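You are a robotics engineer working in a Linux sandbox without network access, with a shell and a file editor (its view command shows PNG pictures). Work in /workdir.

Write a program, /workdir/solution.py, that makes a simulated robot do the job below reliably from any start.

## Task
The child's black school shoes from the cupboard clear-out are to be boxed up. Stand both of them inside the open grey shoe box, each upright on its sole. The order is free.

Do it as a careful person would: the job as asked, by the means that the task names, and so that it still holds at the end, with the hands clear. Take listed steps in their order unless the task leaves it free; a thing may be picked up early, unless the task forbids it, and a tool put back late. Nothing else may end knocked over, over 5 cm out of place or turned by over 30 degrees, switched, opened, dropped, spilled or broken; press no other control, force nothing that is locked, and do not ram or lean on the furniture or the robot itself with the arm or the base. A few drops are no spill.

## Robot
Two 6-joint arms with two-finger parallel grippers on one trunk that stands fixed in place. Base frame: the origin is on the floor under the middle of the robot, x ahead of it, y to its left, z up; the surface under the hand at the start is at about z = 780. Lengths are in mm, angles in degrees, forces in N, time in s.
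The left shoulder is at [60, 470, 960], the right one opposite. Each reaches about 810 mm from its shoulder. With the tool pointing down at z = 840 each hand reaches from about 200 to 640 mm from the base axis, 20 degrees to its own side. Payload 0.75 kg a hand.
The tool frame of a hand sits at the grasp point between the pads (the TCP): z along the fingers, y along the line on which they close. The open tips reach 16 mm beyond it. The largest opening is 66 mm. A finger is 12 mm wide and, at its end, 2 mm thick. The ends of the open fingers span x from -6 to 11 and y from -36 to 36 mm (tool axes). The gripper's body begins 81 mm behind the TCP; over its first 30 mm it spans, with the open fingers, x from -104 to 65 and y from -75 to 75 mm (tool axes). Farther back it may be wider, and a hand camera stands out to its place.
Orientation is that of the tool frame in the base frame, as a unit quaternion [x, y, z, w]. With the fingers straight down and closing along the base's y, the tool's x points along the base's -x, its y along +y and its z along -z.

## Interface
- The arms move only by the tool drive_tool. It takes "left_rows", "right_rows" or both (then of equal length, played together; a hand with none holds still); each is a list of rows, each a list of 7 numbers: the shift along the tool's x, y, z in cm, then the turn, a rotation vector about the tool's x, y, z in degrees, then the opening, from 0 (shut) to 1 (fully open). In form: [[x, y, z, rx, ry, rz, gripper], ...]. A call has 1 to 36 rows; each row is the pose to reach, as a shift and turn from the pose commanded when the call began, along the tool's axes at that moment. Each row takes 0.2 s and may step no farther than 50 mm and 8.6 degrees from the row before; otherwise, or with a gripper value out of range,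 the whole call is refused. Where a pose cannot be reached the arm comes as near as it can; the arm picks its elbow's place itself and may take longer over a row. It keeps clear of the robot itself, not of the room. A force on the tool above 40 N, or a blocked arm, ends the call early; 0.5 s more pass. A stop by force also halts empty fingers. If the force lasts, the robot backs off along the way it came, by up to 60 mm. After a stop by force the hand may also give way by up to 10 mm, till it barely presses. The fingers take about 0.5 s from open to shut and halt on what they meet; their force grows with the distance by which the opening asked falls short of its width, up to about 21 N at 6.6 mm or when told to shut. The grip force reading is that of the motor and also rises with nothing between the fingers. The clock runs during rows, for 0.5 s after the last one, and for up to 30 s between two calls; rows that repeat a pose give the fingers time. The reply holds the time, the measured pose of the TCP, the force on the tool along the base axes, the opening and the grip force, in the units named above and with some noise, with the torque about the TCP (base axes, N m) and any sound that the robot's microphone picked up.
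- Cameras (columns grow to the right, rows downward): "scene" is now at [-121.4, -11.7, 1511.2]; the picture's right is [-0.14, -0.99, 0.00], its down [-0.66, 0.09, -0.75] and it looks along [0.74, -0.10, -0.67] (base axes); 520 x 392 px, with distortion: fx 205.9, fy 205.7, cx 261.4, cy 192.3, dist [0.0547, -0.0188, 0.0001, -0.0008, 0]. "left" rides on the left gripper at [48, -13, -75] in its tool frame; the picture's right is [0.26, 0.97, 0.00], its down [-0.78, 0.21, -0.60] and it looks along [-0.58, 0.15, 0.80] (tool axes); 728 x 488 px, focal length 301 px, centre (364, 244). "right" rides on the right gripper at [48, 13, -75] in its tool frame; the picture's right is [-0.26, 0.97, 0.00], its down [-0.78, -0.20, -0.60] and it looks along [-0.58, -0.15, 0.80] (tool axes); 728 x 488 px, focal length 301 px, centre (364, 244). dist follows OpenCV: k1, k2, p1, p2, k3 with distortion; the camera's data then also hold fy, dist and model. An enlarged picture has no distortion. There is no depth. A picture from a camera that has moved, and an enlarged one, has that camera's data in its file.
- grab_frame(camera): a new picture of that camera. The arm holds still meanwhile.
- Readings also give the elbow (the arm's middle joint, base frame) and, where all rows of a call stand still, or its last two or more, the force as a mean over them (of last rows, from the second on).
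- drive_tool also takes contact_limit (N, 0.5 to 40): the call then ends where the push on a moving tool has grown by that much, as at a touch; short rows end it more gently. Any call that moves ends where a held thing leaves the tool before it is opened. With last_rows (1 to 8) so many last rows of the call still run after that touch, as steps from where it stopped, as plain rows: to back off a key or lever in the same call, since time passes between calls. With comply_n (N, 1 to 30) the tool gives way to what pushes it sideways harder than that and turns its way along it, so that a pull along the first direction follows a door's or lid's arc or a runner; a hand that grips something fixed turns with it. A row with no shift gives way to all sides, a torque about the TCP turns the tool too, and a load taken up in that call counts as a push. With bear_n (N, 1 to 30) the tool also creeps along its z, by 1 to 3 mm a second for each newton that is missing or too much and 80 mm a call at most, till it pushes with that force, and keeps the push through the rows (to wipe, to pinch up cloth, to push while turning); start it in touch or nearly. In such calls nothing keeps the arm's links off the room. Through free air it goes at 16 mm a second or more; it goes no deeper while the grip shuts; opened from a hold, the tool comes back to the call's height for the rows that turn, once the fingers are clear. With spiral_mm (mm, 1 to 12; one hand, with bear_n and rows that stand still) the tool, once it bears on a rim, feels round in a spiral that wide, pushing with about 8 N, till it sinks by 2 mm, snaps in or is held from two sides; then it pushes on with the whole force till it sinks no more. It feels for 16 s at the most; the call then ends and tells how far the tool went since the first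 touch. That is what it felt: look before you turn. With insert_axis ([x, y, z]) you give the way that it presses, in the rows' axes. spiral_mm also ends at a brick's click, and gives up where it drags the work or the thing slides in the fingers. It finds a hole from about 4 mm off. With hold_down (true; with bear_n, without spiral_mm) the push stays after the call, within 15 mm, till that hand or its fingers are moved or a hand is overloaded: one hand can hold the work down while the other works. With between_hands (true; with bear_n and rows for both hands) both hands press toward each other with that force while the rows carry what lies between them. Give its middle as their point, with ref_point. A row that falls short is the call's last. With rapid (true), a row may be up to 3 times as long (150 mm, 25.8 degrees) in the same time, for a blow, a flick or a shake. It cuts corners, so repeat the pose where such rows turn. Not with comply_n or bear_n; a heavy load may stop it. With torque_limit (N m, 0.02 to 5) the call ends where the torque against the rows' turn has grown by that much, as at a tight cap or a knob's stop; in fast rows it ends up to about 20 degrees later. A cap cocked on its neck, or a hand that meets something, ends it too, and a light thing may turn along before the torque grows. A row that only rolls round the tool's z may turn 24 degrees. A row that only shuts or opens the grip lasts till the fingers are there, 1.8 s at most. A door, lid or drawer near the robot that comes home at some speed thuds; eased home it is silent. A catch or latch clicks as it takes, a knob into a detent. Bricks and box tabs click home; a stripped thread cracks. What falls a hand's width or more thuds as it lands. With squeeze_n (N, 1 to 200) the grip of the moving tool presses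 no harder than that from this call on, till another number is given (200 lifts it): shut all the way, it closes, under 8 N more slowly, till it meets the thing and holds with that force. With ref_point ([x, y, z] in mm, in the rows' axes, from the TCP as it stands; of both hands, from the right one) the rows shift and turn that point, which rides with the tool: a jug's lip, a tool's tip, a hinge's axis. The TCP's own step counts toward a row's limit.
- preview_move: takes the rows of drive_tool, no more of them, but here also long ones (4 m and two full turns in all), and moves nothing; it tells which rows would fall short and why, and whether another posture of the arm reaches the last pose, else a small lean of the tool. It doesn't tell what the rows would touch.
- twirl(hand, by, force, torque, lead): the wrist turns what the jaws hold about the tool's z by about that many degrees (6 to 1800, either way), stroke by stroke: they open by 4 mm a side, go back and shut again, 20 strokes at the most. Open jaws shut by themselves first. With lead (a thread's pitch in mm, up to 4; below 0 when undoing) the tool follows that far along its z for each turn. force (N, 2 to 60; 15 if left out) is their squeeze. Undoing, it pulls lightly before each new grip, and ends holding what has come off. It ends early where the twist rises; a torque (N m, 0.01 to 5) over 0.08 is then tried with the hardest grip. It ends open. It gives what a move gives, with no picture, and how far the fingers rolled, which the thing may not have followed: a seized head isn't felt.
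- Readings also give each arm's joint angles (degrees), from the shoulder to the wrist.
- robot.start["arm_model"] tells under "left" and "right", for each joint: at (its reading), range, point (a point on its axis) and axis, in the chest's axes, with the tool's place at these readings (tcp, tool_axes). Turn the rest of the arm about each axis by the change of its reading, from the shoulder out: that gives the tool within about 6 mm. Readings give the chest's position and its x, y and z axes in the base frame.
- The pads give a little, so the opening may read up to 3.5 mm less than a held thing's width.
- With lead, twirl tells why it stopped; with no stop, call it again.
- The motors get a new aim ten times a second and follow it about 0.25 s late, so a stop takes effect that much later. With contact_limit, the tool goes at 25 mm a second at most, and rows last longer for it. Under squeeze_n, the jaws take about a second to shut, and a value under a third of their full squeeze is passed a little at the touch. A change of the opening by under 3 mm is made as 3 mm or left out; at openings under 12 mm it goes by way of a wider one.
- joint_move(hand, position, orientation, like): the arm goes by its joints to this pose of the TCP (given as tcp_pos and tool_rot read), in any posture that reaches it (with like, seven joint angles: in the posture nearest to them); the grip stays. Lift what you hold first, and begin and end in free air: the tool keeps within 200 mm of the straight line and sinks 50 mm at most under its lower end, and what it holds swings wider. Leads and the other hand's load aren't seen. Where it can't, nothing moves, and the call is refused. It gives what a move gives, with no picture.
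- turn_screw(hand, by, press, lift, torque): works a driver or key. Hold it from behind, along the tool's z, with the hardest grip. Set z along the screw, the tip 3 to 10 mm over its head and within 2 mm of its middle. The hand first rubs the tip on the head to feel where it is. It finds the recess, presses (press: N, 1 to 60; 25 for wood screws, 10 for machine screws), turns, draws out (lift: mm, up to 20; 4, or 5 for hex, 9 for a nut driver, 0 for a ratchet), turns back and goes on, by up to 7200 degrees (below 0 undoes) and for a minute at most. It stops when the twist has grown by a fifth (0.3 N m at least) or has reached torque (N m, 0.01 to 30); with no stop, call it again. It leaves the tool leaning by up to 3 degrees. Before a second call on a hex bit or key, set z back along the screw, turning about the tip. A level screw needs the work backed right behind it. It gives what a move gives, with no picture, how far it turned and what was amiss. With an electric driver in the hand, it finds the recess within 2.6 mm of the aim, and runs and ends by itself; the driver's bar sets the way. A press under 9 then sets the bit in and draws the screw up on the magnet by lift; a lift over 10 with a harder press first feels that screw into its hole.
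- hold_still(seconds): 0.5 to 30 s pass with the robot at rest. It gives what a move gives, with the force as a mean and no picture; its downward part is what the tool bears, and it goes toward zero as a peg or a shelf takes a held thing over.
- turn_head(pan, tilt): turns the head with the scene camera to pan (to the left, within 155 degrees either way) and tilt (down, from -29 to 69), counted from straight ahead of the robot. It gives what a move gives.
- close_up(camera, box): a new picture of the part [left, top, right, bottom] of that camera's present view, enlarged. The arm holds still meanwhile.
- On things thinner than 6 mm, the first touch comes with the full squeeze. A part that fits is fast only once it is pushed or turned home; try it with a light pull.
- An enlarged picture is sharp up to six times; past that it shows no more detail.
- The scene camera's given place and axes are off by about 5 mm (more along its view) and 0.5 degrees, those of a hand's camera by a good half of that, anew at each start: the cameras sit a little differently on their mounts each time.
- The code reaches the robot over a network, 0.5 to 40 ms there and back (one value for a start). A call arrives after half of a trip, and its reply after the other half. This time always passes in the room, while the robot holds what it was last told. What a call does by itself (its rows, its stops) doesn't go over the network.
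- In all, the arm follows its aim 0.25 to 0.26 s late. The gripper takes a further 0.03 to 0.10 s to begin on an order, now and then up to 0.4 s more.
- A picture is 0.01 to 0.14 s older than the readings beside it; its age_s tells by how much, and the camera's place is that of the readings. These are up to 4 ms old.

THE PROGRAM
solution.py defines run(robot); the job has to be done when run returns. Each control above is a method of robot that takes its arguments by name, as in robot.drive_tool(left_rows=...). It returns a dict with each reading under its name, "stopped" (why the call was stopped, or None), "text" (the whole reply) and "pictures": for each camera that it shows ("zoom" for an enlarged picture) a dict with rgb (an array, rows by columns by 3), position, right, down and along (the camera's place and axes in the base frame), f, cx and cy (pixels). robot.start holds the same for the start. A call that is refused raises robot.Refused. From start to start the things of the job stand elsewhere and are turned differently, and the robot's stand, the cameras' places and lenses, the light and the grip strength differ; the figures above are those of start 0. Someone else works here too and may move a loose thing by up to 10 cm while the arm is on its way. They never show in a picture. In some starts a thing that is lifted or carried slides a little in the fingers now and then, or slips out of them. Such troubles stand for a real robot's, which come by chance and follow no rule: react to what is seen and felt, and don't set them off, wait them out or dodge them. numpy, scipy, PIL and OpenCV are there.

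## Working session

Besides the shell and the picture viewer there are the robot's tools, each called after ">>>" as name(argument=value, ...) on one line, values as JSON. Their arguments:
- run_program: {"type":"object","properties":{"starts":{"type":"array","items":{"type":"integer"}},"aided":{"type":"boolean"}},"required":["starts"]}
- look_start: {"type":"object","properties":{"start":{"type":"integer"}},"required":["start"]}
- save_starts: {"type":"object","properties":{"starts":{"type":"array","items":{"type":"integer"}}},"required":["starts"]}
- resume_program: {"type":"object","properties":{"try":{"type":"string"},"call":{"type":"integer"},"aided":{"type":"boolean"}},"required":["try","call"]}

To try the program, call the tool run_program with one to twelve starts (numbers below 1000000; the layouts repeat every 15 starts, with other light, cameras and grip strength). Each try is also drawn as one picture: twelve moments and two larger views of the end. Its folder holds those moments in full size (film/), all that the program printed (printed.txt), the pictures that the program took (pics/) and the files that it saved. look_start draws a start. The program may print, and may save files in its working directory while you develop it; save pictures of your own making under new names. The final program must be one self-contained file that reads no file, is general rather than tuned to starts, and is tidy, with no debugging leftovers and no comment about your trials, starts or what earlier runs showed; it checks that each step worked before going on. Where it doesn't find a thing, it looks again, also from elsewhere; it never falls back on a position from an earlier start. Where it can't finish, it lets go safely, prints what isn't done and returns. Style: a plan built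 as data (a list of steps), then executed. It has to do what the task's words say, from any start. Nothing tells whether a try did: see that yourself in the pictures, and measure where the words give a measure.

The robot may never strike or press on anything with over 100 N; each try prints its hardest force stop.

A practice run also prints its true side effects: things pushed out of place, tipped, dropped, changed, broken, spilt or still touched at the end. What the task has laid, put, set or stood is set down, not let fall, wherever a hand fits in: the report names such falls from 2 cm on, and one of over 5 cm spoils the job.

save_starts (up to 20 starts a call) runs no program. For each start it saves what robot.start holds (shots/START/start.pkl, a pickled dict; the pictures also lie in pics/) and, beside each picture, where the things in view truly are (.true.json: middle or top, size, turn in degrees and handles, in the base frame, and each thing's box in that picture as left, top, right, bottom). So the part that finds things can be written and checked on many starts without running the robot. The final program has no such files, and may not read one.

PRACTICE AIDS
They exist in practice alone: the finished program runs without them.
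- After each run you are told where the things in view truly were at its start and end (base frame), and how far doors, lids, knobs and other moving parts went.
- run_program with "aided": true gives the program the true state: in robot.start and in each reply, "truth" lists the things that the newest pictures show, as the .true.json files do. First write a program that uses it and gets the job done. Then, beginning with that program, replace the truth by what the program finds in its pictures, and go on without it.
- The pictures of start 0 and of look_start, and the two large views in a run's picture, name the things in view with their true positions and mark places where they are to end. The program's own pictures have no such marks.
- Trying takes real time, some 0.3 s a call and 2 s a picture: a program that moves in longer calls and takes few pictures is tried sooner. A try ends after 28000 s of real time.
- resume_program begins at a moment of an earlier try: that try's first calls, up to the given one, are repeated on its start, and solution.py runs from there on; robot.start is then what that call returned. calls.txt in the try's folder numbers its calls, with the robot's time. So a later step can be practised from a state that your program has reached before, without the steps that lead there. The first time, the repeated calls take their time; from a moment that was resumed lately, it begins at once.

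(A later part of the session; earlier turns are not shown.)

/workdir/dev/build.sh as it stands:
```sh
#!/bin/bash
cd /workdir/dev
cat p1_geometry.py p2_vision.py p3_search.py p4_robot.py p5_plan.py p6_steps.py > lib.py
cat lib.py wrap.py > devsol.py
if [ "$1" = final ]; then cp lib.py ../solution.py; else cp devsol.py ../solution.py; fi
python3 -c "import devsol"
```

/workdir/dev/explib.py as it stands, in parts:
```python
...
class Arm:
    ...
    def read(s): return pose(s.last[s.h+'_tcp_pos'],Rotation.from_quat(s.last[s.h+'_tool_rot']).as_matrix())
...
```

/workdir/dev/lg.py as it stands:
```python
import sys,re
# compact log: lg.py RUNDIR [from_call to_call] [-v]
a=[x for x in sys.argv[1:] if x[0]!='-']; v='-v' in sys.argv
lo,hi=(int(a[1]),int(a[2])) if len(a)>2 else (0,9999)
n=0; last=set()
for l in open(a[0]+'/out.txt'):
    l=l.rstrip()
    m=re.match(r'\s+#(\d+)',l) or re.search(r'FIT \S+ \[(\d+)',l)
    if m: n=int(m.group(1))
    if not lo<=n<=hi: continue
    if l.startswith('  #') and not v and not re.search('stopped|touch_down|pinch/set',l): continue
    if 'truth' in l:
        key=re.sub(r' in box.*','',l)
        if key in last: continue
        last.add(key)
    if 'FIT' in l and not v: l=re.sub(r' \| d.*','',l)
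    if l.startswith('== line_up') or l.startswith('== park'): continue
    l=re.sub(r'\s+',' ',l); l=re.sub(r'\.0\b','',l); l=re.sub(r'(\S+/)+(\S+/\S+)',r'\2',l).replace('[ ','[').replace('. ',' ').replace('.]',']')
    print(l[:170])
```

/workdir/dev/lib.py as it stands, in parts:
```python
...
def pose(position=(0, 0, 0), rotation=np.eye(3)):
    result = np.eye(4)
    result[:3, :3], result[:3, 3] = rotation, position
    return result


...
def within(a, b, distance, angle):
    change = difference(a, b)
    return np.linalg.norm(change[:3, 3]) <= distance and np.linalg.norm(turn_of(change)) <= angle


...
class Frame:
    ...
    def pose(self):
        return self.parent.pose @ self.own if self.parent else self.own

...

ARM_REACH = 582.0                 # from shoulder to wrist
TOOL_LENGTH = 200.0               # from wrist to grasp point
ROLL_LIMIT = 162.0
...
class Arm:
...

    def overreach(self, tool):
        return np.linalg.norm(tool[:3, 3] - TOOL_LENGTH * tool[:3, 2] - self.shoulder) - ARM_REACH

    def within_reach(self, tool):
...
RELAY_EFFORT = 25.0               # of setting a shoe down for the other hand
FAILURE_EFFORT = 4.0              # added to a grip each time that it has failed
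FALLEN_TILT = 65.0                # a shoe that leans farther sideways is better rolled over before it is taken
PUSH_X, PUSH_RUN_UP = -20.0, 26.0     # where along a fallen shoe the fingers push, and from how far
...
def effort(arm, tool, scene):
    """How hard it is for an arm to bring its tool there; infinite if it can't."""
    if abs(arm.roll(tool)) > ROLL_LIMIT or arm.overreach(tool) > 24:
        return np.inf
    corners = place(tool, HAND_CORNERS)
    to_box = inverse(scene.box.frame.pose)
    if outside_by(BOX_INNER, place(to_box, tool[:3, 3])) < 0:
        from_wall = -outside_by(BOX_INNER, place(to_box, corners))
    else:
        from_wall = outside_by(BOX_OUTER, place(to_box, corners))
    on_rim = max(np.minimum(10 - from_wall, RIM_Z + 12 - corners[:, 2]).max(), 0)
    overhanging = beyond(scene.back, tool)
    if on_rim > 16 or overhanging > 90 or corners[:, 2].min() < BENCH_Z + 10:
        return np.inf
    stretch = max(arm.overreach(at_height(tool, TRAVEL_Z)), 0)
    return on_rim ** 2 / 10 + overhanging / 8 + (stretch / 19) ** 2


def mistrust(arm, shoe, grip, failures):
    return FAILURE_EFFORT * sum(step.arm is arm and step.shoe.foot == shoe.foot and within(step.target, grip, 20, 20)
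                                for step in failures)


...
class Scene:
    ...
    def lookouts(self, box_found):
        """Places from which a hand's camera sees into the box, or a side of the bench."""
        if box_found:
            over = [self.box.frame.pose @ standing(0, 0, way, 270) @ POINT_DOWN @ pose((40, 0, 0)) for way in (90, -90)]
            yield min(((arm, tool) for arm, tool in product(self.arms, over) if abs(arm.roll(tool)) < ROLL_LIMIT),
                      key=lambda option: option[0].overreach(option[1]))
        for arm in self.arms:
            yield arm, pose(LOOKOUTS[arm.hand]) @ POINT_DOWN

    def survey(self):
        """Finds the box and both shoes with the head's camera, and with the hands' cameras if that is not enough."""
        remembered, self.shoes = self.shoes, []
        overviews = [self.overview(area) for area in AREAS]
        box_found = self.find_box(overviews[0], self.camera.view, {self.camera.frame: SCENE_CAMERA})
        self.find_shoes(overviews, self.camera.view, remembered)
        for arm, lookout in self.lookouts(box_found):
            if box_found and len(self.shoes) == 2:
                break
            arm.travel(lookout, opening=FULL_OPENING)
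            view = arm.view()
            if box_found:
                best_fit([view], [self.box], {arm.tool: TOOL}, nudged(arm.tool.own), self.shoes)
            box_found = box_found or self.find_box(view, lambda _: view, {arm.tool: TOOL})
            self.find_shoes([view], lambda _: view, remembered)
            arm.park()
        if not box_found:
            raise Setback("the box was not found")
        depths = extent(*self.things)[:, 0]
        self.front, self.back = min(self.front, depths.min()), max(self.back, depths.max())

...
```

```bash
cd /workdir/dev && python3 lg.py ../runs/017_start48 | head -80 | cut -c1-220
```

```text
== plan
 FIT survey/find_box [6] Box 0.77 [0.77] [408.3 -64.6 780 ] yaw -6.4 tilt 0
 FIT find_another_shoe/identify_shoe [7] Shoe 1 0.69 [0.69] [389.8 -496.8 780 ] yaw -70 tilt 0
 FIT find_another_shoe/identify_shoe [7] Shoe -1 0.89 [0.89] [382.4 -498.7 780 ] yaw -75.2 tilt 0
 FIT find_another_shoe/add [7] Shoe -1 0.89 [0.89] [382.4 -498.7 780 ] yaw -75.2 tilt 0
 FIT find_another_shoe/identify_shoe [8] Shoe 1 0.82 [0.82] [428.2 102.8 828.9] yaw 41 tilt 106.6
 FIT find_another_shoe/add [8] Shoe 1 0.81 [0.81] [430.5 103.3 825.9] yaw 41.1 tilt 106.6
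 belief -1 [382.4 -498.7 780 ] yaw -75.2 tilt 0 in box [22.9 -434.2 -0 ] yaw -68.7 tilt 0
 belief 1 [430.5 103.3 825.9] yaw 41.1 tilt 106.6 in box [3.2 169.4 45.9] yaw 47.5 tilt 106.6
 truth [409, 121, 814] 40 107 [760, 867] in box [0 0] 0 []
 truth [383, -509, 815] -75 0 [780, 850] in box [0 0] 0 []
== reach left 1 [-45 -26.5 43 ] yaw 177 tilt 42
!!!! SETBACK the arm fell short
 belief 1 [430.5 103.3 825.9] yaw 41.1 tilt 106.6 in box [3.2 169.4 45.9] yaw 47.5 tilt 106.6
== recover
== plan
 FIT survey/find_box [15] Box 0.78 [0.78] [408.1 -62.6 780 ] yaw -6.5 tilt 0
 FIT survey/find_shoes [16] Shoe -1 0.94 [0.94] [384.2 -497.7 775.7] yaw -75.3 tilt 0.8
 FIT find_shoes/add [16] Shoe -1 0.86 [0.86] [381 -495.5 780 ] yaw -75.2 tilt 0
 FIT survey/find_shoes [17] Shoe 1 0.82 [0.82] [429.9 105.6 826.7] yaw 40.4 tilt 106.1
 FIT find_shoes/add [17] Shoe 1 0.8 [0.8] [431 105.8 825.3] yaw 40.4 tilt 106.1
 belief -1 [381 -495.5 780 ] yaw -75.2 tilt 0 in box [21.8 -433.2 -0 ] yaw -68.8 tilt 0
 belief 1 [431 105.8 825.3] yaw 40.4 tilt 106.1 in box [3.8 169.9 45.3] yaw 46.9 tilt 106.1
== reach left 1 [-45 -26.5 43 ] yaw 177 tilt 42
!!!! SETBACK the arm fell short
 belief 1 [431 105.8 825.3] yaw 40.4 tilt 106.1 in box [3.8 169.9 45.3] yaw 46.9 tilt 106.1
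== recover
== plan
 FIT survey/find_box [24] Box 0.78 [0.78] [408.2 -61.5 780 ] yaw -6.5 tilt 0
 FIT survey/find_shoes [25] Shoe -1 0.94 [0.94] [383.6 -495.8 775.7] yaw -75.3 tilt 0.9
 FIT find_shoes/add [25] Shoe -1 0.83 [0.83] [380.5 -493.8 780 ] yaw -75.2 tilt 0
 FIT survey/find_shoes [26] Shoe 1 0.83 [0.83] [430.6 106.9 826.3] yaw 40.2 tilt 105.9
 FIT find_shoes/add [26] Shoe 1 0.83 [0.83] [431.4 107.1 825.2] yaw 40.3 tilt 105.9
 belief -1 [380.5 -493.8 780 ] yaw -75.2 tilt 0 in box [21.1 -432.7 -0 ] yaw -68.7 tilt 0
 belief 1 [431.4 107.1 825.2] yaw 40.3 tilt 105.9 in box [4.1 170.1 45.2] yaw 46.7 tilt 105.9
== reach left 1 [-45 -26.5 43 ] yaw 177 tilt 42
!!!! SETBACK the arm fell short
 belief 1 [431.4 107.1 825.2] yaw 40.3 tilt 105.9 in box [4.1 170.1 45.2] yaw 46.7 tilt 105.9
== recover
== plan
 FIT survey/find_box [34] Box 0.78 [0.78] [408.3 -60.7 780 ] yaw -6.5 tilt 0
 FIT survey/find_shoes [35] Shoe -1 0.94 [0.94] [383.5 -494.6 775.5] yaw -75.3 tilt 1
 FIT find_shoes/add [35] Shoe -1 0.81 [0.81] [380.2 -492.6 780 ] yaw -75.2 tilt 0
 FIT survey/find_shoes [36] Shoe 1 0.83 [0.83] [430.9 107.8 826.1] yaw 40.2 tilt 105.8
 FIT find_shoes/add [36] Shoe 1 0.82 [0.82] [431.6 108 825.1] yaw 40.2 tilt 105.8
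 belief -1 [380.2 -492.6 780 ] yaw -75.2 tilt 0 in box [20.7 -432.3 -0 ] yaw -68.7 tilt 0
 belief 1 [431.6 108 825.1] yaw 40.2 tilt 105.8 in box [4.2 170.2 45.1] yaw 46.7 tilt 105.8
== reach left 1 [-45 -26.5 43 ] yaw -3 tilt 42
!!!! SETBACK the arm fell short
 belief 1 [431.6 108 825.1] yaw 40.2 tilt 105.8 in box [4.2 170.2 45.1] yaw 46.7 tilt 105.8
== recover
== plan
 FIT survey/find_box [43] Box 0.78 [0.78] [408.5 -60.4 780 ] yaw -6.5 tilt 0
 FIT survey/find_shoes [44] Shoe -1 0.94 [0.94] [383.4 -494 775.6] yaw -75.2 tilt 1.1
 FIT find_shoes/add [44] Shoe -1 0.81 [0.81] [380.2 -492.1 780 ] yaw -75.2 tilt 0
 FIT survey/find_shoes [45] Shoe 1 0.83 [0.83] [431.1 108.2 826.1] yaw 40.1 tilt 105.7
 FIT find_shoes/add [45] Shoe 1 0.83 [0.83] [431.9 108.4 825 ] yaw 40.1 tilt 105.7
 belief -1 [380.2 -492.1 780 ] yaw -75.2 tilt 0 in box [20.5 -432.2 -0 ] yaw -68.7 tilt 0
 belief 1 [431.9 108.4 825 ] yaw 40.1 tilt 105.7 in box [4.3 170.3 45 ] yaw 46.6 tilt 105.7
== reach left 1 [-45 -26.5 43 ] yaw 177 tilt 42
!!!! SETBACK the arm fell short
 belief 1 [431.9 108.4 825 ] yaw 40.1 tilt 105.7 in box [4.3 170.3 45 ] yaw 46.6 tilt 105.7
== recover
== plan
 FIT survey/find_box [53] Box 0.78 [0.78] [408.4 -60.1 780 ] yaw -6.5 tilt 0
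 FIT survey/find_shoes [54] Shoe -1 0.94 [0.94] [383.4 -493.6 775.4] yaw -75.3 tilt 1.1
 FIT find_shoes/add [54] Shoe -1 0.8 [0.8] [380 -491.6 780 ] yaw -75.2 tilt 0
 FIT survey/find_shoes [55] Shoe 1 0.84 [0.84] [431.3 108.6 825.9] yaw 40.1 tilt 105.7
 FIT find_shoes/add [55] Shoe 1 0.83 [0.83] [432 108.7 825 ] yaw 40.1 tilt 105.7
 belief -1 [380 -491.6 780 ] yaw -75.2 tilt 0 in box [20.4 -431.9 -0 ] yaw -68.7 tilt 0
 belief 1 [432 108.7 825 ] yaw 40.1 tilt 105.7 in box [4.3 170.4 45 ] yaw 46.6 tilt 105.7
== reach left 1 [-45 -26.5 43 ] yaw -3 tilt 42
!!!! SETBACK the arm fell short
 belief 1 [432 108.7 825 ] yaw 40.1 tilt 105.7 in box [4.3 170.4 45 ] yaw 46.6 tilt 105.7
== recover
== plan
 FIT survey/find_box [62] Box 0.78 [0.78] [408.4 -60.2 780 ] yaw -6.5 tilt 0
 FIT survey/find_shoes [63] Shoe -1 0.94 [0.94] [383.2 -493.8 775.5] yaw -75.2 tilt 1.1
 FIT find_shoes/add [63] Shoe -1 0.81 [0.81] [380 -491.8 780 ] yaw -75.2 tilt 0
 FIT survey/find_shoes [64] Shoe 1 0.84 [0.84] [431.2 108.4 825.8] yaw 40.1 tilt 105.6Exception ignored on flushing sys.stdout:
BrokenPipeError: [Errno 32] Broken pipe
```

View /workdir/runs/017_start48/film.png

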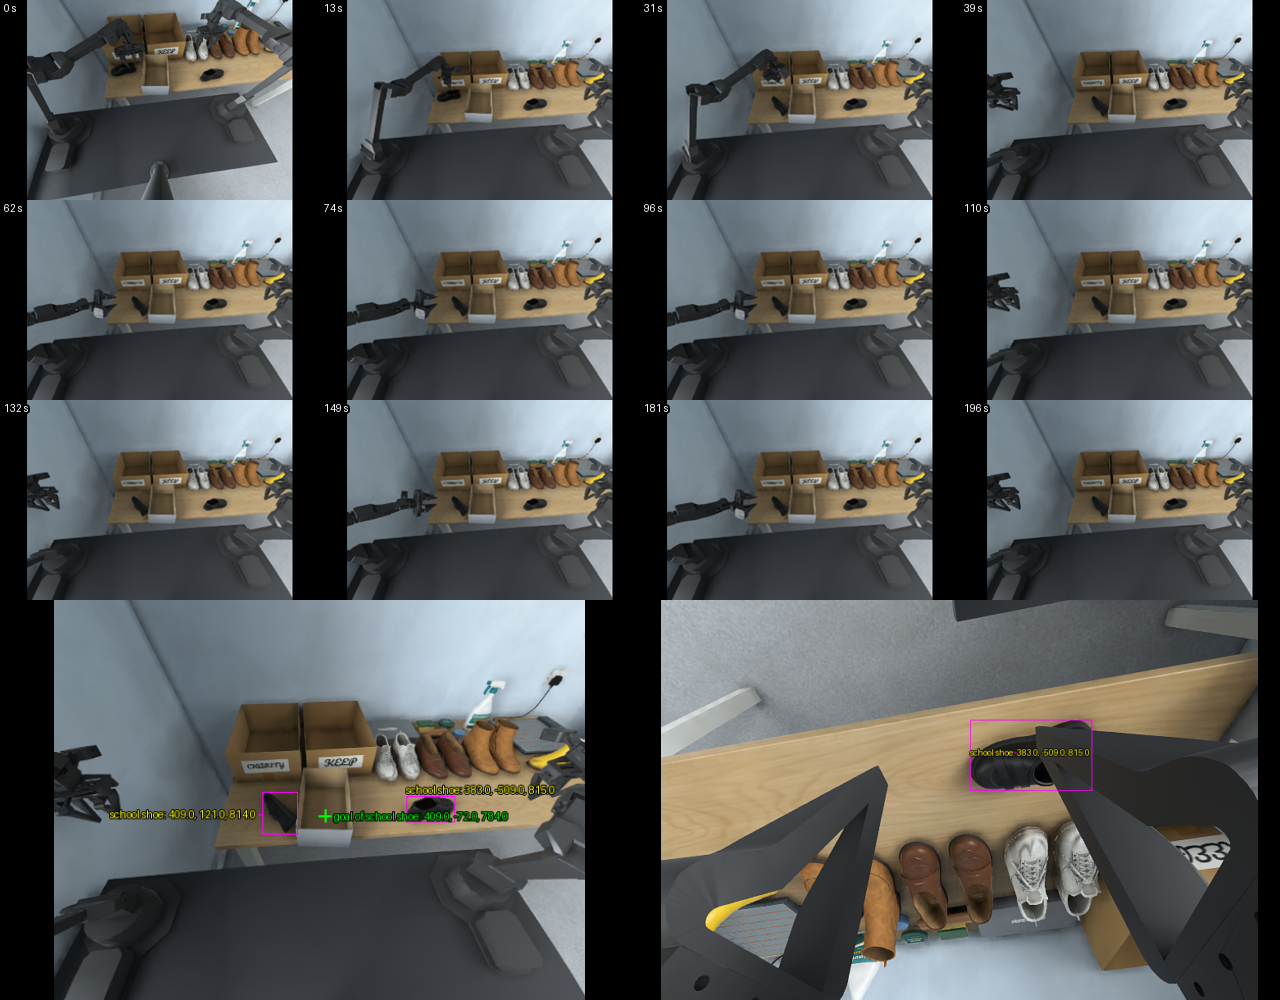

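```bash
cd /workdir/dev && python3 lg.py ../runs/017_start48 0 14 -v | cut -c1-220; python3 - <<'E'
import pickle, numpy as np
L=pickle.load(open('../runs/017_start48/log.pkl','rb'))
for i,(n,t,kw,r) in enumerate(L[:14]):
    if n=='drive_tool': print(i,r['text'][:900]); print()
import json
s=pickle.load(open('../shots/0/start.pkl','rb'))
for j in s['arm_model']['left']['joints'] if 'joints' in s['arm_model']['left'] else [s['arm_model']['left']]: print(j)
E
```

```text
== plan
 FIT survey/find_box [6] Box 0.77 [0.77] [408.3 -64.6 780 ] yaw -6.4 tilt 0 | d 0.1s
 FIT find_another_shoe/identify_shoe [7] Shoe 1 0.69 [0.69] [389.8 -496.8 780 ] yaw -70 tilt 0 | d 0.3s
 FIT find_another_shoe/identify_shoe [7] Shoe -1 0.89 [0.89] [382.4 -498.7 780 ] yaw -75.2 tilt 0 | d 0.1s
 FIT find_another_shoe/add [7] Shoe -1 0.89 [0.89] [382.4 -498.7 780 ] yaw -75.2 tilt 0 | d [0 0 -0 0 0 0] 0.1s
 FIT find_another_shoe/identify_shoe [8] Shoe 1 0.82 [0.82] [428.2 102.8 828.9] yaw 41 tilt 106.6 | d 3.4s
 FIT find_another_shoe/add [8] Shoe 1 0.81 [0.81] [430.5 103.3 825.9] yaw 41.1 tilt 106.6 | d [2.2 0.5 0 0 0 0.1] 0.0s
 belief -1 [382.4 -498.7 780 ] yaw -75.2 tilt 0 in box [22.9 -434.2 -0 ] yaw -68.7 tilt 0
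 belief 1 [430.5 103.3 825.9] yaw 41.1 tilt 106.6 in box [3.2 169.4 45.9] yaw 47.5 tilt 106.6
 truth [409, 121, 814] 40 107 [760, 867] in box [0 0] 0 []
 truth [383, -509, 815] -75 0 [780, 850] in box [0 0] 0 []
== reach left 1 [-45 -26.5 43 ] yaw 177 tilt 42
 #9 t=49.7 move/drive left 21 [290.7 210.4 1015.9] F [1.8, 2.5, 6.5] w 44 0
 #10 t=50.4 move/drive left 4 [290.2 209.9 1014.6] F [1.2, 2.9, 7.8] w 44 0
!!!! SETBACK the arm fell short
 belief 1 [430.5 103.3 825.9] yaw 41.1 tilt 106.6 in box [3.2 169.4 45.9] yaw 47.5 tilt 106.6
== recover
 #11 t=55.2 move/drive left 20 [230 480 1075.4] F [-6.7, -1.5, -8] w 44 0.1
== plan
9 t: 49.7
left_tcp_pos: [290.7, 210.4, 1015.9]
left_tool_rot: [0.795, 0.332, 0.161, 0.482]
left_wrist_force: [1.8, 2.5, 6.5]
left_torque: [0.24, 0.25, -0.22]
left_grip_width: 44.0
left_finger_force: 0.0
left_joint angles: [48.0, -29.0, 0.0, 146.5, 24.2, 1.6, -110.4]
left_elbow: [-3.1, 538.8, 1251.1]
left hand out of reach, approached as far as the arm can: row 19 (row 19: the arm can't take that pose from this posture; short by 15.0 mm and 8.0 degrees)
right_tcp_pos: [198.9, -621.0, 1077.7]
right_tool_rot: [0.002, 1.0, 0.007, 0.004]
right_wrist_force: [0.1, 0.4, -0.2]
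right_torque: [-0.05, 0.03, -0.04]
right_grip_width: 66.0
right_finger_force: 0.2
right_joint angles: [-48.2, -28.9, 0.0, 113.9, 0.9, 95.3, -48.0]
right_elbow: [-1.9, -401.0, 1250.9]
left joints allow a turn about the tool's z of: [70.0, -360.0]
chest position: [0.1, -0.0, 960.0]
chest axes: [[1.0, 0.0, 0.0], [0.0, 1.0, 0.0],

10 t: 50.4
left_tcp_pos: [290.2, 209.9, 1014.6]
left_tool_rot: [0.795, 0.33, 0.163, 0.481]
left_wrist_force: [1.2, 2.9, 7.8]
left_torque: [0.28, 0.27, -0.18]
left_grip_width: 44.0
left_finger_force: 0.0
left_joint angles: [48.2, -28.9, 0.0, 146.7, 25.2, 1.2, -111.6]
left_elbow: [-2.2, 539.1, 1251.0]
left hand out of reach, approached as far as the arm can: row 1 (row 1: the arm can't take that pose from this posture; short by 30.0 mm and 2.0 degrees)
right_tcp_pos: [198.9, -621.0, 1077.7]
right_tool_rot: [0.002, 1.0, 0.007, 0.004]
right_wrist_force: [0.4, 0.2, -0.5]
right_torque: [-0.06, -0.02, -0.03]
right_grip_width: 66.0
right_finger_force: 0.1
right_joint angles: [-48.2, -28.9, 0.0, 113.9, 0.9, 95.3, -48.0]
right_elbow: [-1.9, -401.0, 1250.9]
left joints allow a turn about the tool's z of: [100.0, -360.0]
chest position: [0.1, -0.0, 960.0]
chest axes: [[1.0, 0.0, 0.0], [0.0, 1.0, 0.0], 

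11 t: 55.2
left_tcp_pos: [230.0, 480.0, 1075.4]
left_tool_rot: [0.005, 1.0, -0.004, -0.003]
left_wrist_force: [-6.7, -1.5, -8.0]
left_torque: [-0.09, -0.36, -0.07]
left_grip_width: 44.0
left_finger_force: 0.1
left_joint angles: [-3.9, -35.6, 0.0, 118.6, 0.5, 97.4, -4.5]
left_elbow: [-66.0, 461.0, 1239.1]
right_tcp_pos: [198.9, -621.0, 1077.7]
right_tool_rot: [0.002, 1.0, 0.007, 0.004]
right_wrist_force: [0.0, -0.9, -0.7]
right_torque: [0.0, -0.04, -0.03]
right_grip_width: 66.0
right_finger_force: 0.0
right_joint angles: [-48.2, -28.9, 0.0, 113.9, 0.9, 95.3, -48.0]
right_elbow: [-1.9, -401.0, 1250.9]
left joints allow a turn about the tool's z of: [170.0, -180.0]
chest position: [0.1, -0.0, 960.0]
chest axes: [[1.0, 0.0, 0.0], [0.0, 1.0, 0.0], [0.0, 0.0, 1.0]]
head pan, tilt: [-4.9, 48.0]

{'at': [53.69, 25.47, 0.0, 62.79, -0.01, 92.43, 53.6], 'range': [[-175.0, 175.0], [-104.0, 70.0], [0.0, 0.0], [2.0, 178.0], [-175.0, 175.0], [-105.0, 126.0], [-175.0, 175.0]], 'point': [[60.0, 470.0, -48.0], [60.0, 470.0, 0.0], [60.0, 470.0, 0.0], [168.2, 322.7, 245.2], [286.6, 161.7, 251.3], [345.8, 81.1, 254.4], [345.1, 82.1, 149.6]], 'axis': [[0.0, 0.0, -1.0], [0.8058, 0.5922, 0.0], [0.0, 0.0, 0.0], [0.8058, 0.5922, 0.0], [-0.5919, 0.8054, -0.0304], [0.8058, 0.5922, 0.0002], [0.0069, -0.0098, 0.9999]], 'slides': [False, False, False, False, False, False, False], 'tcp': [344.5, 83.1, 54.6], 'tool_axes': [[-1.0, 0.0007, 0.0061], [0.0008, 1.0, 0.0098], [-0.0061, 0.0098, -0.9999]]}
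```

```bash
cd /workdir/dev && for d in ../runs/0*; do if [ -f $d/out.txt ] && grep -q "SETBACK" $d/out.txt; then echo "--- $d"; grep -n -B3 "SETBACK" $d/out.txt | grep -E "#|SETBACK|DROPPED" | cut -c1-190 | head -5; fi; done 2>&1 | head -150
```

```text
--- ../runs/007_start4
16-  #11 t=14.9 descend/settle/move/drive left 1 [339.8 265.6 946.8] F [-9.6, 7.6, -3.7] w 33.0 0.0  
17-  #12 t=18.2 reach/descend/move/drive left 14 [342.6 261.  882.4] F [2.3, -0.2, 6.5] w 33.0 0.0 10 
19:!!!! SETBACK the shoe is not where it should be
--- ../runs/008_start4
51-  #26 t=31.0 descend/settle/move/drive left 1 [ 289.4   18.8 1042.8] F [-11.2, 24.6, -12.6] w 3.4 33.4  
52-  #27 t=32.2 lower/descend/move/drive left 12 [ 289.2   18.8 1042.3] F [-12.0, 22.7, -13.6] w 3.4 33.0 10 stopped in row 3 (left hand): the force on the tool changed by as much as w
53-  #28 t=33.8 lower/descend/move/drive left 12 [ 289.4   17.7 1020.4] F [-5.1, 10.4, -9.3] w 3.4 33.1 14 stopped in row 6 (left hand): the force on the tool changed by as much as w
54:!!!! SETBACK the way down is not clear (stopped in row 6 (left hand): the force on the tool changed by as much as was asked; the commanded pose now lies on the row's line, as far along as
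115-  #57 t=75.7 descend/settle/move/drive left 1 [ 289.9   21.1 1046.3] F [-11.7, 22.8, -12.8] w 3.6 32.8  
--- ../runs/009_start14
119-  #67 t=81.8 lift/move/drive right 9 [ 358.9 -473.1 1000.5] F [3.9, -0.5, 3.0] w 0.0 25.5  stopped in row 8 (right hand): the held thing left the tool; the commanded 
120:!!!! SETBACK stopped in row 8 (right hand): the held thing left the tool; the commanded pose is now the measured one
--- ../runs/009_start3
119-  #66 t=81.8 lift/move/drive right 9 [ 349.5 -469.1 1017.7] F [4.2, -0.3, 2.6] w 0.0 25.6  stopped in row 9 (right hand): the held thing left the tool; the commanded 
120:!!!! SETBACK stopped in row 9 (right hand): the held thing left the tool; the commanded pose is now the measured one
191-  #99 t=120.7 lower/descend/move/drive right 3 [416.2 -30.3 918.7] F [2.8, 5.6, 4.7] w 4.2 32.9  
194:!!!! SETBACK the shoe can't be made out in the fingers
198:!!!! SETBACK the shoe can't be made out in the fingers
--- ../runs/009_start9
18-  #13 t=18.0 reach/descend/move/drive left 3 [295.8 299.  874.1] F [1.3, 0.0, 7.2] w 33.0 0.0  
19-  #14 t=18.7 reach/descend/move/drive left 1 [296.2 299.6 870.3] F [0.9, -2.9, 6.9] w 33.0 0.1  
21:!!!! SETBACK the shoe is not where it should be
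62-  #33 t=43.1 lift/move/drive left 9 [326.7 245.9 994.6] F [1.1, -0.7, 0.3] w 0.0 26.1  stopped in row 8 (left hand): the held thing left the tool; the commanded p
63:!!!! SETBACK stopped in row 8 (left hand): the held thing left the tool; the commanded pose is now the measured one
--- ../runs/010_start14
18-  #24 t=17.3 reach/descend/move/drive right 3 [ 358.3 -471.   889.6] F [1.8, 1.6, 7.2] w 33.1 0.1  
19-  #25 t=18.4 reach/descend/move/drive right 3 [ 360.1 -470.9  870.8] F [2.8, 1.0, 7.4] w 33.1 0.0  
21:!!!! SETBACK the shoe is not where it should be
136-  #116 t=107.6 reach/descend/move/drive left 5 [ 462.1  255.  1182.6] F [12.4, -7.3, 7.0] w 33.1 0.0  
137-  #117 t=109.2 reach/descend/move/drive left 5 [ 457.3  258.1 1213.8] F [7.2, -4.8, 1.2] w 33.1 0.2  
--- ../runs/010_start2
32-  #30 t=25.5 lift/rise/move/drive right 10 [ 355.5 -420.3 1031. ] F [3.5, 0.0, 3.7] w 0.0 25.1  stopped in row 10 (right hand): the held thing left the tool; the commanded
34:!!!! SETBACK the shoe slipped out of the fingers
333-  #274 t=265.9 lift/rise/move/drive left 9 [429.6 299.6 912.4] F [0.3, -0.1, -1.1] w 0.0 24.6  stopped in row 5 (left hand): the held thing left the tool; the commanded p
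334-  #275 t=267.6 lift/rise/move/drive left 6 [ 429.3  299.8 1023.8] F [-1.8, -0.3, -9.1] w 0.0 24.8  
336:!!!! SETBACK the shoe slipped out of the fingers
--- ../runs/010_start3
39-  #37 t=28.6 lift/rise/move/drive right 10 [ 347.3 -491.8  967.3] F [2.6, -0.5, 2.5] w 0.0 26.0  stopped in row 8 (right hand): the held thing left the tool; the commanded 
40-  #38 t=29.7 lift/rise/move/drive right 3 [ 346.2 -491.6 1024.3] F [1.0, 0.2, -9.2] w 0.0 25.5  
42:!!!! SETBACK the shoe slipped out of the fingers
65-  #59 t=45.2 reach/descend/move/drive left 1 [565.8 189.5 874.4] F [-20.6, 11.3, 6.6] w 33.0 0.2  
66-  #60 t=45.9 reach/descend/move/drive left 1 [566.  189.4 874.3] F [-24.0, 12.2, 6.8] w 33.0 0.0  
--- ../runs/010_start9
34-  #32 t=25.3 lift/rise/move/drive right 10 [ 392.4 -382.7  994.8] F [4.4, 2.4, 1.2] w 0.0 25.8  stopped in row 9 (right hand): the held thing left the tool; the commanded 
35-  #33 t=26.2 lift/rise/move/drive right 2 [ 392.9 -382.3 1026.6] F [-2.0, 0.7, -9.4] w 0.0 25.9  
37:!!!! SETBACK the shoe slipped out of the fingers
73-  #59 t=45.2 lift/rise/move/drive left 9 [310.3 293.4 933.2] F [3.2, -1.6, 2.9] w 0.0 26.3  stopped in row 5 (left hand): the held thing left the tool; the commanded p
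74-  #60 t=46.7 lift/rise/move/drive left 5 [ 310.5  293.5 1031.7] F [0.7, -1.5, -7.3] w 0.0 25.9  
--- ../runs/011_start2
29-  #24 t=23.8 lift/rise/move/drive right 10 [ 352.  -419.6  915.9] F [2.6, 0.1, 2.2] w 0.0 25.7  stopped in row 5 (right hand): the held thing left the tool; the commanded 
30-  #25 t=25.4 lift/rise/move/drive right 5 [ 349.6 -420.4 1028.8] F [1.9, 1.9, -8.3] w 0.0 26.0  
32:!!!! SETBACK the shoe slipped out of the fingers
--- ../runs/011_start3
37-  #32 t=28.1 lift/rise/move/drive right 10 [ 348.4 -492.4  995.9] F [0.6, 0.1, 1.4] w 0.0 26.4  stopped in row 9 (right hand): the held thing left the tool; the commanded 
38-  #33 t=29.1 lift/rise/move/drive right 2 [ 347.4 -492.1 1024.9] F [0.7, -1.3, -9.5] w 0.0 26.2  
40:!!!! SETBACK the shoe slipped out of the fingers
279-  #158 t=156.7 travel/insist/move/drive right 9 [ 202.6 -618.8 1062.2] F [-3.1, 5.6, -1.5] w 66.0 0.1  
280:!!!! SETBACK the box was not found
--- ../runs/011_start9
70-  #59 t=56.2 reach/descend/move/drive left 3 [295.4 298.7 883.1] F [0.7, -2.0, 7.5] w 33.0 0.1  
71-  #60 t=57.1 reach/descend/move/drive left 2 [295.8 299.4 869.9] F [-1.7, -1.1, 5.8] w 33.0 0.1  
73:!!!! SETBACK the shoe is not where it should be
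311-  #183 t=174.4 travel/insist/move/drive right 9 [ 209.1 -618.9 1075.6] F [-1.3, 3.8, 1.3] w 65.6 0.0  
312:!!!! SETBACK the box was not found
--- ../runs/012_start9
81-  #67 t=62.2 lift/rise/move/drive left 9 [311.1 348.  940.1] F [-3.5, 0.9, -1.2] w 0.0 25.9  stopped in row 6 (left hand): the held thing left the tool; the commanded p
82-  #68 t=63.5 lift/rise/move/drive left 4 [ 310.9  348.3 1030. ] F [-0.6, -0.3, -7.4] w 0.0 26.0  
84:!!!! SETBACK the shoe slipped out of the fingers
--- ../runs/013_start14
26-  #17 t=63.3 roll_over/descend/move/drive left 3 [549.1 180.6 876.1] F [16.4, -12.7, 15.6] w 33.1 0.1  
27-  #18 t=64.5 roll_over/descend/move/drive left 3 [551.8 179.6 875.1] F [10.5, -10.1, 25.2] w 32.8 0.1  
28:!!!! SETBACK the way down was not free
59-  #34 t=79.3 roll_over/descend/move/drive left 3 [550.7 182.3 877.1] F [-11.3, 6.9, 3.9] w 33.1 0.1  
60-  #35 t=80.4 roll_over/descend/move/drive left 3 [553.6 181.1 875.8] F [-4.7, 1.5, 19.1] w 32.8 0.1  
--- ../runs/014_start20
19-  #15 t=15.7 reach/descend/move/drive right 3 [ 250.2 -364.2  894. ] F [0.6, 2.6, 7.5] w 33.0 0.0  
20-  #16 t=16.8 reach/descend/move/drive right 3 [ 249.8 -364.6  877.4] F [2.4, 0.2, 7.6] w 33.0 0.0  
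22:!!!! SETBACK the shoe is not where it should be
--- ../runs/014_start21
115-  #65 t=74.3 reach/descend/move/drive right 3 [ 391.5 -362.4  876.8] F [3.1, -0.5, 5.9] w 33.0 0.0  
116-  #66 t=75.1 reach/descend/move/drive right 1 [ 389.7 -362.6  872. ] F [2.9, 0.1, 7.3] w 33.0 0.0  
118:!!!! SETBACK the shoe is not where it should be
--- ../runs/014_start24
20-  #16 t=20.1 reach/descend/move/drive right 3 [ 387.4 -439.8  894. ] F [2.4, -0.2, 7.6] w 32.9 0.0  
21-  #17 t=21.2 reach/descend/move/drive right 3 [ 385.5 -439.9  876.3] F [2.9, 0.4, 7.0] w 32.9 0.0  
23:!!!! SETBACK the shoe is not where it should be
--- ../runs/014_start25
129-  #71 t=75.2 lift/rise/move/drive left 9 [407.  199.5 928.1] F [-2.4, 1.7, -1.7] w 0.0 25.9  stopped in row 6 (left hand): the held thing left the tool; the commanded p
130-  #72 t=76.7 lift/rise/move/drive left 5 [ 407.1  200.1 1026.4] F [-3.0, 0.4, -8.0] w 0.0 25.6  
132:!!!! SETBACK the shoe slipped out of the fingers
173-  #96 t=101.1 lift/rise/move/drive left 9 [389.6 198.7 930.9] F [-0.5, 0.7, -0.1] w 0.0 26.0  stopped in row 6 (left hand): the held thing left the tool; the commanded p
174-  #97 t=102.6 lift/rise/move/drive left 5 [ 389.6  199.2 1025.3] F [-1.9, 2.6, -9.4] w 0.0 25.8  
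--- ../runs/014_start27
38-  #26 t=30.0 lift/rise/move/drive left 9 [279.4 269.4 984.6] F [-0.4, 0.9, 1.2] w 0.0 25.6  stopped in row 8 (left hand): the held thing left the tool; the commanded p
39-  #27 t=31.1 lift/rise/move/drive left 3 [ 278.9  269.7 1029.6] F [1.4, 0.4, -8.9] w 0.0 26.2  
41:!!!! SETBACK the shoe slipped out of the fingers
--- ../runs/016_start45
114-  #64 t=63.8 reach/descend/move/drive left 3 [431.3 288.4 892.9] F [2.1, -0.5, 6.6] w 33.0 0.0  
115-  #65 t=64.9 reach/descend/move/drive left 3 [430.7 288.7 874.3] F [2.8, -1.2, 5.8] w 33.0 0.0  
117:!!!! SETBACK the shoe is not where it should be
--- ../runs/016_start46
111-  #61 t=62.6 reach/descend/move/drive left 3 [380.3 312.8 892.3] F [1.9, -0.8, 6.8] w 32.8 0.0  
112-  #62 t=63.5 reach/descend/move/drive left 2 [380.6 311.8 881.5] F [2.6, -0.3, 6.8] w 32.8 0.1  
114:!!!! SETBACK the shoe is not where it should be
--- ../runs/016_start48
185-  #112 t=117.8 reach/descend/move/drive left 3 [387.1 107.8 879.7] F [2.9, -2.6, 5.4] w 33.3 0.1  
186-  #113 t=118.8 reach/descend/move/drive left 2 [386.8 107.7 872.2] F [2.4, -2.1, 5.8] w 33.3 0.0  
188:!!!! SETBACK the shoe is not where it should be
--- ../runs/016_start50
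35-  #23 t=23.1 lift/rise/move/drive right 9 [ 248.2 -361.3 1033.5] F [-1.1, -0.6, -0.2] w 0.0 19.1  stopped in row 9 (right hand): the held thing left the tool; the commanded 
37:!!!! SETBACK the shoe slipped out of the fingers
62-  #46 t=43.5 travel/insist/move/drive right 12 [ 158.  -240.8  978.5] F [0.9, 0.1, 6.4] w 33.1 0.0  
64:!!!! SETBACK the shoe is not where it should be
--- ../runs/016_start51
122-  #68 t=73.4 pinch/descend/move/drive right 4 [ 405.4 -354.6  864.8] F [-2.7, -4.0, 27.7] w 30.9 0.0  
123:!!!! SETBACK the way down was not free
165-  #91 t=94.0 lift/rise/move/drive right 9 [ 380.3 -313.5  932.1] F [2.2, 0.0, 1.7] w 0.0 21.2  stopped in row 5 (right hand): the held thing left the tool; the commanded 
166-  #92 t=95.5 lift/rise/move/drive right 5 [ 380.6 -313.5 1030.7] F [-0.1, -1.0, -7.4] w 0.0 20.8  
168:!!!! SETBACK the shoe slipped out of the fingers
--- ../runs/016_start54
68-  #42 t=40.0 travel/insist/move/drive left 12 [454.3 108.1 986.4] F [2.8, -2.8, 6.7] w 33.1 0.0  
70:!!!! SETBACK the shoe is not where it should be
92-  #53 t=48.3 travel/insist/move/drive left 12 [454.6 107.7 987.2] F [2.4, -1.0, 7.0] w 33.1 0.0  
94:!!!! SETBACK the shoe is not where it should be
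172:!!!! SETBACK the goal is out of reach
--- ../runs/016_start55
163-  #92 t=89.6 reach/descend/move/drive right 3 [ 443.7 -435.2  895.2] F [4.0, 0.5, 6.2] w 32.9 0.0  
164-  #93 t=90.7 reach/descend/move/drive right 3 [ 443.6 -435.2  878. ] F [4.9, 1.1, 6.9] w 32.9 0.1  
166:!!!! SETBACK the shoe is not where it should be
--- ../runs/017_start48
13-  #9 t=49.7 travel/insist/move/drive left 21 [ 290.7  210.4 1015.9] F [1.8, 2.5, 6.5] w 44.0 0.0  
14-  #10 t=50.4 travel/insist/move/drive left 4 [ 290.2  209.9 1014.6] F [1.2, 2.9, 7.8] w 44.0 0.0  
15:!!!! SETBACK the arm fell short
34-  #18 t=61.6 travel/insist/move/drive left 21 [ 291.7  214.4 1014.8] F [3.4, 2.1, 3.7] w 44.0 0.0  
35-  #19 t=62.7 travel/insist/move/drive left 4 [ 291.8  213.1 1006.9] F [0.8, 0.0, 1.6] w 44.0 0.0  
```

```bash
cd /workdir/dev && python3 - <<'E'
import re
def sub(f,a,b):
    s=open(f).read(); assert s.count(a)==1,(f,a,s.count(a)); open(f,'w').write(s.replace(a,b))
sub('p4_robot.py','''ARM_REACH = 582.0                 # from shoulder to wrist
''','''LINK_LENGTH = 303.0               # of the upper arm, and of the forearm
ARM_REACH = 582.0                 # from shoulder to wrist
''')
sub('p4_robot.py','''    def overreach(self, tool):
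        return np.linalg.norm(tool[:3, 3] - TOOL_LENGTH * tool[:3, 2] - self.shoulder) - ARM_REACH
''','''    def to_wrist(self, tool):
        return tool[:3, 3] - TOOL_LENGTH * tool[:3, 2] - self.shoulder

    def overreach(self, tool):
        return np.linalg.norm(self.to_wrist(tool)) - ARM_REACH

    def wrist_allows(self, tool):
        """Whether the wrist's three joints can turn the tool that way, with the elbow up."""
        x, y, z = self.to_wrist(tool)
        dip = np.arccos(min(np.linalg.norm((x, y, z)) / (2 * LINK_LENGTH), 1))
        forearm = Rotation.from_euler("ZY", [np.arctan2(y, x), np.arctan2(np.hypot(x, y), z) + dip])
        twist, bend, roll = Rotation.from_matrix(forearm.as_matrix().T @ tool[:3, :3]).as_euler("ZYZ", degrees=True)
        return abs(twist) < 75 and 20 < bend < 120 and abs(roll) < ROLL_LIMIT
''')
sub('p5_plan.py','''    if abs(arm.roll(tool)) > ROLL_LIMIT or arm.overreach(tool) > 24:''','''    if arm.overreach(tool) > 24 or not arm.wrist_allows(tool):''')
sub('p5_plan.py','''FAILURE_EFFORT = 4.0              # added to a grip each time that it has failed
''','''FAILURE_EFFORTS = (0, 4, 10, np.inf)     # added to a grip that has failed so many times
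''')
sub('p5_plan.py','''    return FAILURE_EFFORT * sum(step.arm is arm and step.shoe.foot == shoe.foot and within(step.target, grip, 20, 20)
                                for step in failures)
''','''    alike = [step for step in failures
             if step.arm is arm and step.shoe.foot == shoe.foot and within(step.target, grip, 20, 20)]
    return FAILURE_EFFORTS[min(len(alike), len(FAILURE_EFFORTS) - 1)]
''')
sub('p6_steps.py','''        remembered, self.shoes = self.shoes, []
''','''        remembered, self.shoes = self.shoes, []
        self.camera.frame.own = self.camera.as_read
''')
sub('p6_steps.py','''if abs(arm.roll(tool)) < ROLL_LIMIT),''','''if arm.wrist_allows(tool)),''')
E
./build.sh && cat tplan.py && python3 tplan.py && python3 - <<'E'
import pickle, numpy as np, sys
sys.path.insert(0,'/workdir/dev')
from lib import *
L=pickle.load(open('/workdir/runs/017_start48/log.pkl','rb'))+pickle.load(open('/workdir/runs/015_start14/log.pkl','rb'))
for n,t,kw,r in L[::7]:
    if n!='drive_tool': continue
    h='left' if 'left_rows' in kw else 'right'
    tool=pose(r[h+'_tcp_pos'],Rotation.from_quat(r[h+'_tool_rot']).as_matrix())
    sh=np.array([60,470 if h=='left' else -470,960.])
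    x,y,z=tool[:3,3]-200*tool[:3,2]-sh
    dip = np.arccos(min(np.linalg.norm((x, y, z)) / (2 * LINK_LENGTH), 1))
    forearm = Rotation.from_euler("ZY", [np.arctan2(y, x), np.arctan2(np.hypot(x, y), z) + dip])
    print(h,np.round(Rotation.from_matrix(forearm.as_matrix().T @ tool[:3, :3]).as_euler("ZYZ", degrees=True)), r[h+'_joint angles'][4:])
E
```

```text
from off import *
import time
class R: pass
def scene_for(s):
    st=pickle.load(open(f'/workdir/shots/{s}/start.pkl','rb')); r=R(); r.start=st
    T=json.load(open(f'/workdir/shots/{s}/pics/000_scene.true.json')); T=T if isinstance(T,list) else T['things']
    sc=R(); b=[t for t in T if t['name']=='shoe box'][0]; c=b.get('centre') or b.get('top')
    sc.box=Box(Frame(standing(*c[:2],b['yaw'])))
    sc.shoes=[Shoe(Frame(standing(*t['centre'][:2],t['yaw'])),1 if t['centre'][1]>c[1] else -1) for t in T if t['name']=='school shoe']
    sc.bench=outside_by(np.array([200,520]),MAP-(c[0]+30,c[1]-60))<0
    sc.back=extent(sc.box,*sc.shoes)[:,0].max()
    sc.front=extent(sc.box,*sc.shoes)[:,0].min()
    return sc,[Arm(r,h) for h in PARKING]
if __name__=='__main__':
  for s in range(15):
        sc,arms=scene_for(s)
        t=time.time(); plan=make_plan(arms,sc,[],set()); out=[]
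        for st in plan:
            if st.action=='reach': grip=st.target; lean=tilt_of(stooped(st.shoe.frame.pose@grip,sc.back)@POINT_DOWN)
            if st.action=='carry':
                tool=st.target.pose@grip; c=place(tool,hand_parts(18)).reshape(-1,3); fw=-outside_by(BOX_INNER,place(inverse(sc.box.frame.pose),c))
                rim=np.minimum(10-fw,RIM_Z+12-c[:,2]).max() if st.target.parent else -99
                out.append(f"{st.arm.hand[0]}{st.shoe.foot:+d} lean {lean:.0f} over {st.arm.overreach(tool):.0f} rim {rim:.0f} bey {beyond(sc.back,tool):.0f}")
        print(s,round(sc.back),' | '.join(out),'%.1fs'%(time.time()-t))
0 529 r-1 lean 0 over -5 rim 0 bey 0 | l+1 lean 0 over -51 rim 3 bey 0 2.6s
1 591 r-1 lean 0 over -9 rim 0 bey 0 | l+1 lean 0 over -37 rim 0 bey 0 0.1s
2 554 l+1 lean 0 over -107 rim -99 bey 0 | r+1 lean 0 over -117 rim 0 bey 0 | r-1 lean 0 over -121 rim 0 bey 0 9.2s
3 586 l+1 lean 0 over 1 rim 0 bey 0 | r-1 lean 0 over -11 rim 0 bey 0 8.4s
4 433 l+1 lean 0 over -73 rim 3 bey 0 | r-1 lean 0 over -70 rim 0 bey 5 1.7s
5 467 r-1 lean 0 over -59 rim 0 bey 0 | l+1 lean 0 over -67 rim 0 bey 0 0.1s
6 516 l+1 lean 0 over -54 rim 0 bey 0 | r-1 lean 0 over -34 rim 3 bey 0 2.9s
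7 593 l+1 lean 0 over -75 rim -99 bey 0 | r+1 lean 0 over -104 rim 0 bey 0 | r-1 lean 0 over -63 rim 0 bey 0 4.2s
8 603 r-1 lean 0 over -2 rim 0 bey 0 | l+1 lean 0 over -40 rim 0 bey 0 5.8s
9 539 l+1 lean 0 over -18 rim 0 bey 0 | r-1 lean 0 over -55 rim 0 bey 0 0.1s
10 526 l+1 lean 0 over -14 rim 3 bey 0 | r-1 lean 0 over -85 rim 0 bey 0 3.1s
11 509 l+1 lean 0 over -16 rim 0 bey 0 | r-1 lean 0 over -40 rim 0 bey 0 0.1s
12 500 l+1 lean 0 over -28 rim 3 bey 0 | r-1 lean 0 over -45 rim 0 bey 0 2.4s
13 540 l+1 lean 0 over 14 rim 0 bey 0 | r-1 lean 0 over -30 rim 0 bey 0 1.9s
14 550 l+1 lean 0 over -20 rim 0 bey 0 | r-1 lean 0 over -44 rim 0 bey 0 0.1s
left [-59.   4. 148.] [78.0, 3.7, -167.1]
left [-0. 99.  3.] [0.1, 97.9, -3.5]
left [-40.   6. -43.] [48.6, 5.5, 34.0]
left [ 0. 99.  3.] [-0.1, 98.0, -3.1]
left [-53.   5. 142.] [67.0, 4.2, -156.2]
left [-62.   5. 151.] [76.9, 4.1, -165.7]
left [-47.   6. -36.] [60.3, 4.7, 22.7]
left [ 23.  46. -28.] [-23.4, 45.8, 27.7]
left [ 23.  33. -27.] [-23.4, 32.7, 27.3]
left [ -4.  61. -81.] [4.3, 60.5, 81.1]
left [ -3.  92. 145.] [3.0, 92.1, -145.3]
left [ -3.  91. 144.] [3.3, 91.2, -144.6]
left [ -3.  79. 145.] [2.8, 79.0, -145.3]
right [  1.  61. -48.] [1.0, 59.7, -47.8]
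right [  2.  42. -49.] [1.5, 40.6, -48.5]
right [ 1. 78. 77.] [0.7, 78.0, 77.1]
right [-1. 72. 75.] [-1.2, 71.9, 74.9]
```

>>> resume_program(try="016_start50", call=27, aided=true)

```text
start 50: the program ran to its end; ended at 373 s after 393 calls; force stops 0; side effects: school shoe l was dropped, not set down; school shoe was let fall 5 cm into its place; picture: runs/018_start50/film.png
truly, at the start (base frame, mm): school shoe middle [381.0, 293.0, 815.0], turned -46.0 degrees; shoe box top [325.0, -51.0, 784.0], turned -75.0 degrees; school shoe middle [288.0, -400.0, 815.0], turned -70.0 degrees; trainer middle [595.0, -346.0, 836.0], turned 179.0 degrees; shoe box middle [325.0, -51.0, 838.0], turned -75.0 degrees; trainer middle [595.0, -459.0, 836.0], turned -178.0 degrees; smooth leather loafer middle [600.0, -591.0, 823.0], turned 179.0 degrees; keep box middle [740.0, -115.0, 865.0], turned -90.0 degrees
truly, at the end (base frame, mm): school shoe middle [347.0, 43.0, 819.0], turned -76.0 degrees; shoe box top [319.0, -6.0, 784.0], turned -74.0 degrees; school shoe middle [229.0, -235.0, 815.0], turned -86.0 degrees
Setback: the way down was not free
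Setback: the way down was not free
Setback: the way down was not free
Setback: the way down was not free
Setback: the way down was not free
Setback: the way down was not free
Setback: the shoe slipped out of the fingers
Setback: the shoe slipped out of the fingers
Setback: the shoe slipped out of the fingers
Not done: 1 of the two shoes not seen standing in the box.
```

>>> resume_program(try="016_start49", call=34, aided=true)

```text
start 49: the program ran to its end; ended at 88 s after 61 calls; force stops 0; side effects: school shoe r tipped; school shoe r is still touched; school shoe r was dropped, not set down; picture: runs/019_start49/film.png
truly, at the start (base frame, mm): school shoe middle [360.0, 220.0, 815.0], turned -98.0 degrees; shoe box top [335.0, -68.0, 784.0], turned 89.0 degrees; school shoe middle [314.0, -428.0, 815.0], turned -137.0 degrees; shoe box middle [335.0, -68.0, 838.0], turned 89.0 degrees; trainer middle [595.0, -346.0, 836.0], turned 179.0 degrees; trainer middle [595.0, -459.0, 836.0], turned -178.0 degrees; smooth leather loafer middle [600.0, -591.0, 823.0], turned 179.0 degrees; smooth leather loafer middle [600.0, -714.0, 823.0], turned -178.0 degrees; charity box middle [740.0, 220.0, 865.0], turned -90.0 degrees
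truly, at the end (base frame, mm): school shoe middle [251.0, 141.0, 824.0], turned -146.0 degrees; shoe box top [326.0, -82.0, 784.0], turned 93.0 degrees; school shoe middle [363.0, -115.0, 819.0], turned -95.0 degrees
Not done: 1 of the two shoes not seen standing in the box.
```

>>> resume_program(try="016_start51", call=125, aided=true)

```text
start 51: the program ran to its end; ended at 180 s after 63 calls; force stops 0; side effects: none; picture: runs/020_start51/film.png
truly, at the start (base frame, mm): school shoe middle [413.0, 329.0, 815.0], turned 178.0 degrees; shoe box top [382.0, 80.0, 784.0], turned 102.0 degrees; school shoe middle [387.0, -311.0, 815.0], turned 122.0 degrees; shoe box middle [382.0, 80.0, 838.0], turned 102.0 degrees
truly, at the end (base frame, mm): school shoe middle [408.0, 134.0, 819.0], turned 110.0 degrees; shoe box top [382.0, 86.0, 784.0], turned 102.0 degrees; school shoe middle [362.0, 29.0, 819.0], turned 117.0 degrees
Both shoes stand in the box.
```

>>> resume_program(try="016_start54", call=34, aided=true)

```text
start 54: the program ran to its end; ended at 139 s after 110 calls; force stops 0; side effects: none; picture: runs/021_start54/film.png
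truly, at the start (base frame, mm): school shoe middle [345.0, 307.0, 815.0], turned -21.0 degrees; shoe box top [407.0, 14.0, 784.0], turned -105.0 degrees; school shoe middle [360.0, -391.0, 815.0], turned 151.0 degrees; shoe box middle [407.0, 14.0, 838.0], turned -105.0 degrees; trainer middle [645.0, -296.0, 836.0], turned 179.0 degrees; trainer middle [645.0, -409.0, 836.0], turned -178.0 degrees
truly, at the end (base frame, mm): school shoe middle [375.0, 66.0, 819.0], turned 68.0 degrees; shoe box top [407.0, 16.0, 784.0], turned -105.0 degrees; school shoe middle [432.0, -40.0, 819.0], turned 74.0 degrees
Both shoes stand in the box.
```

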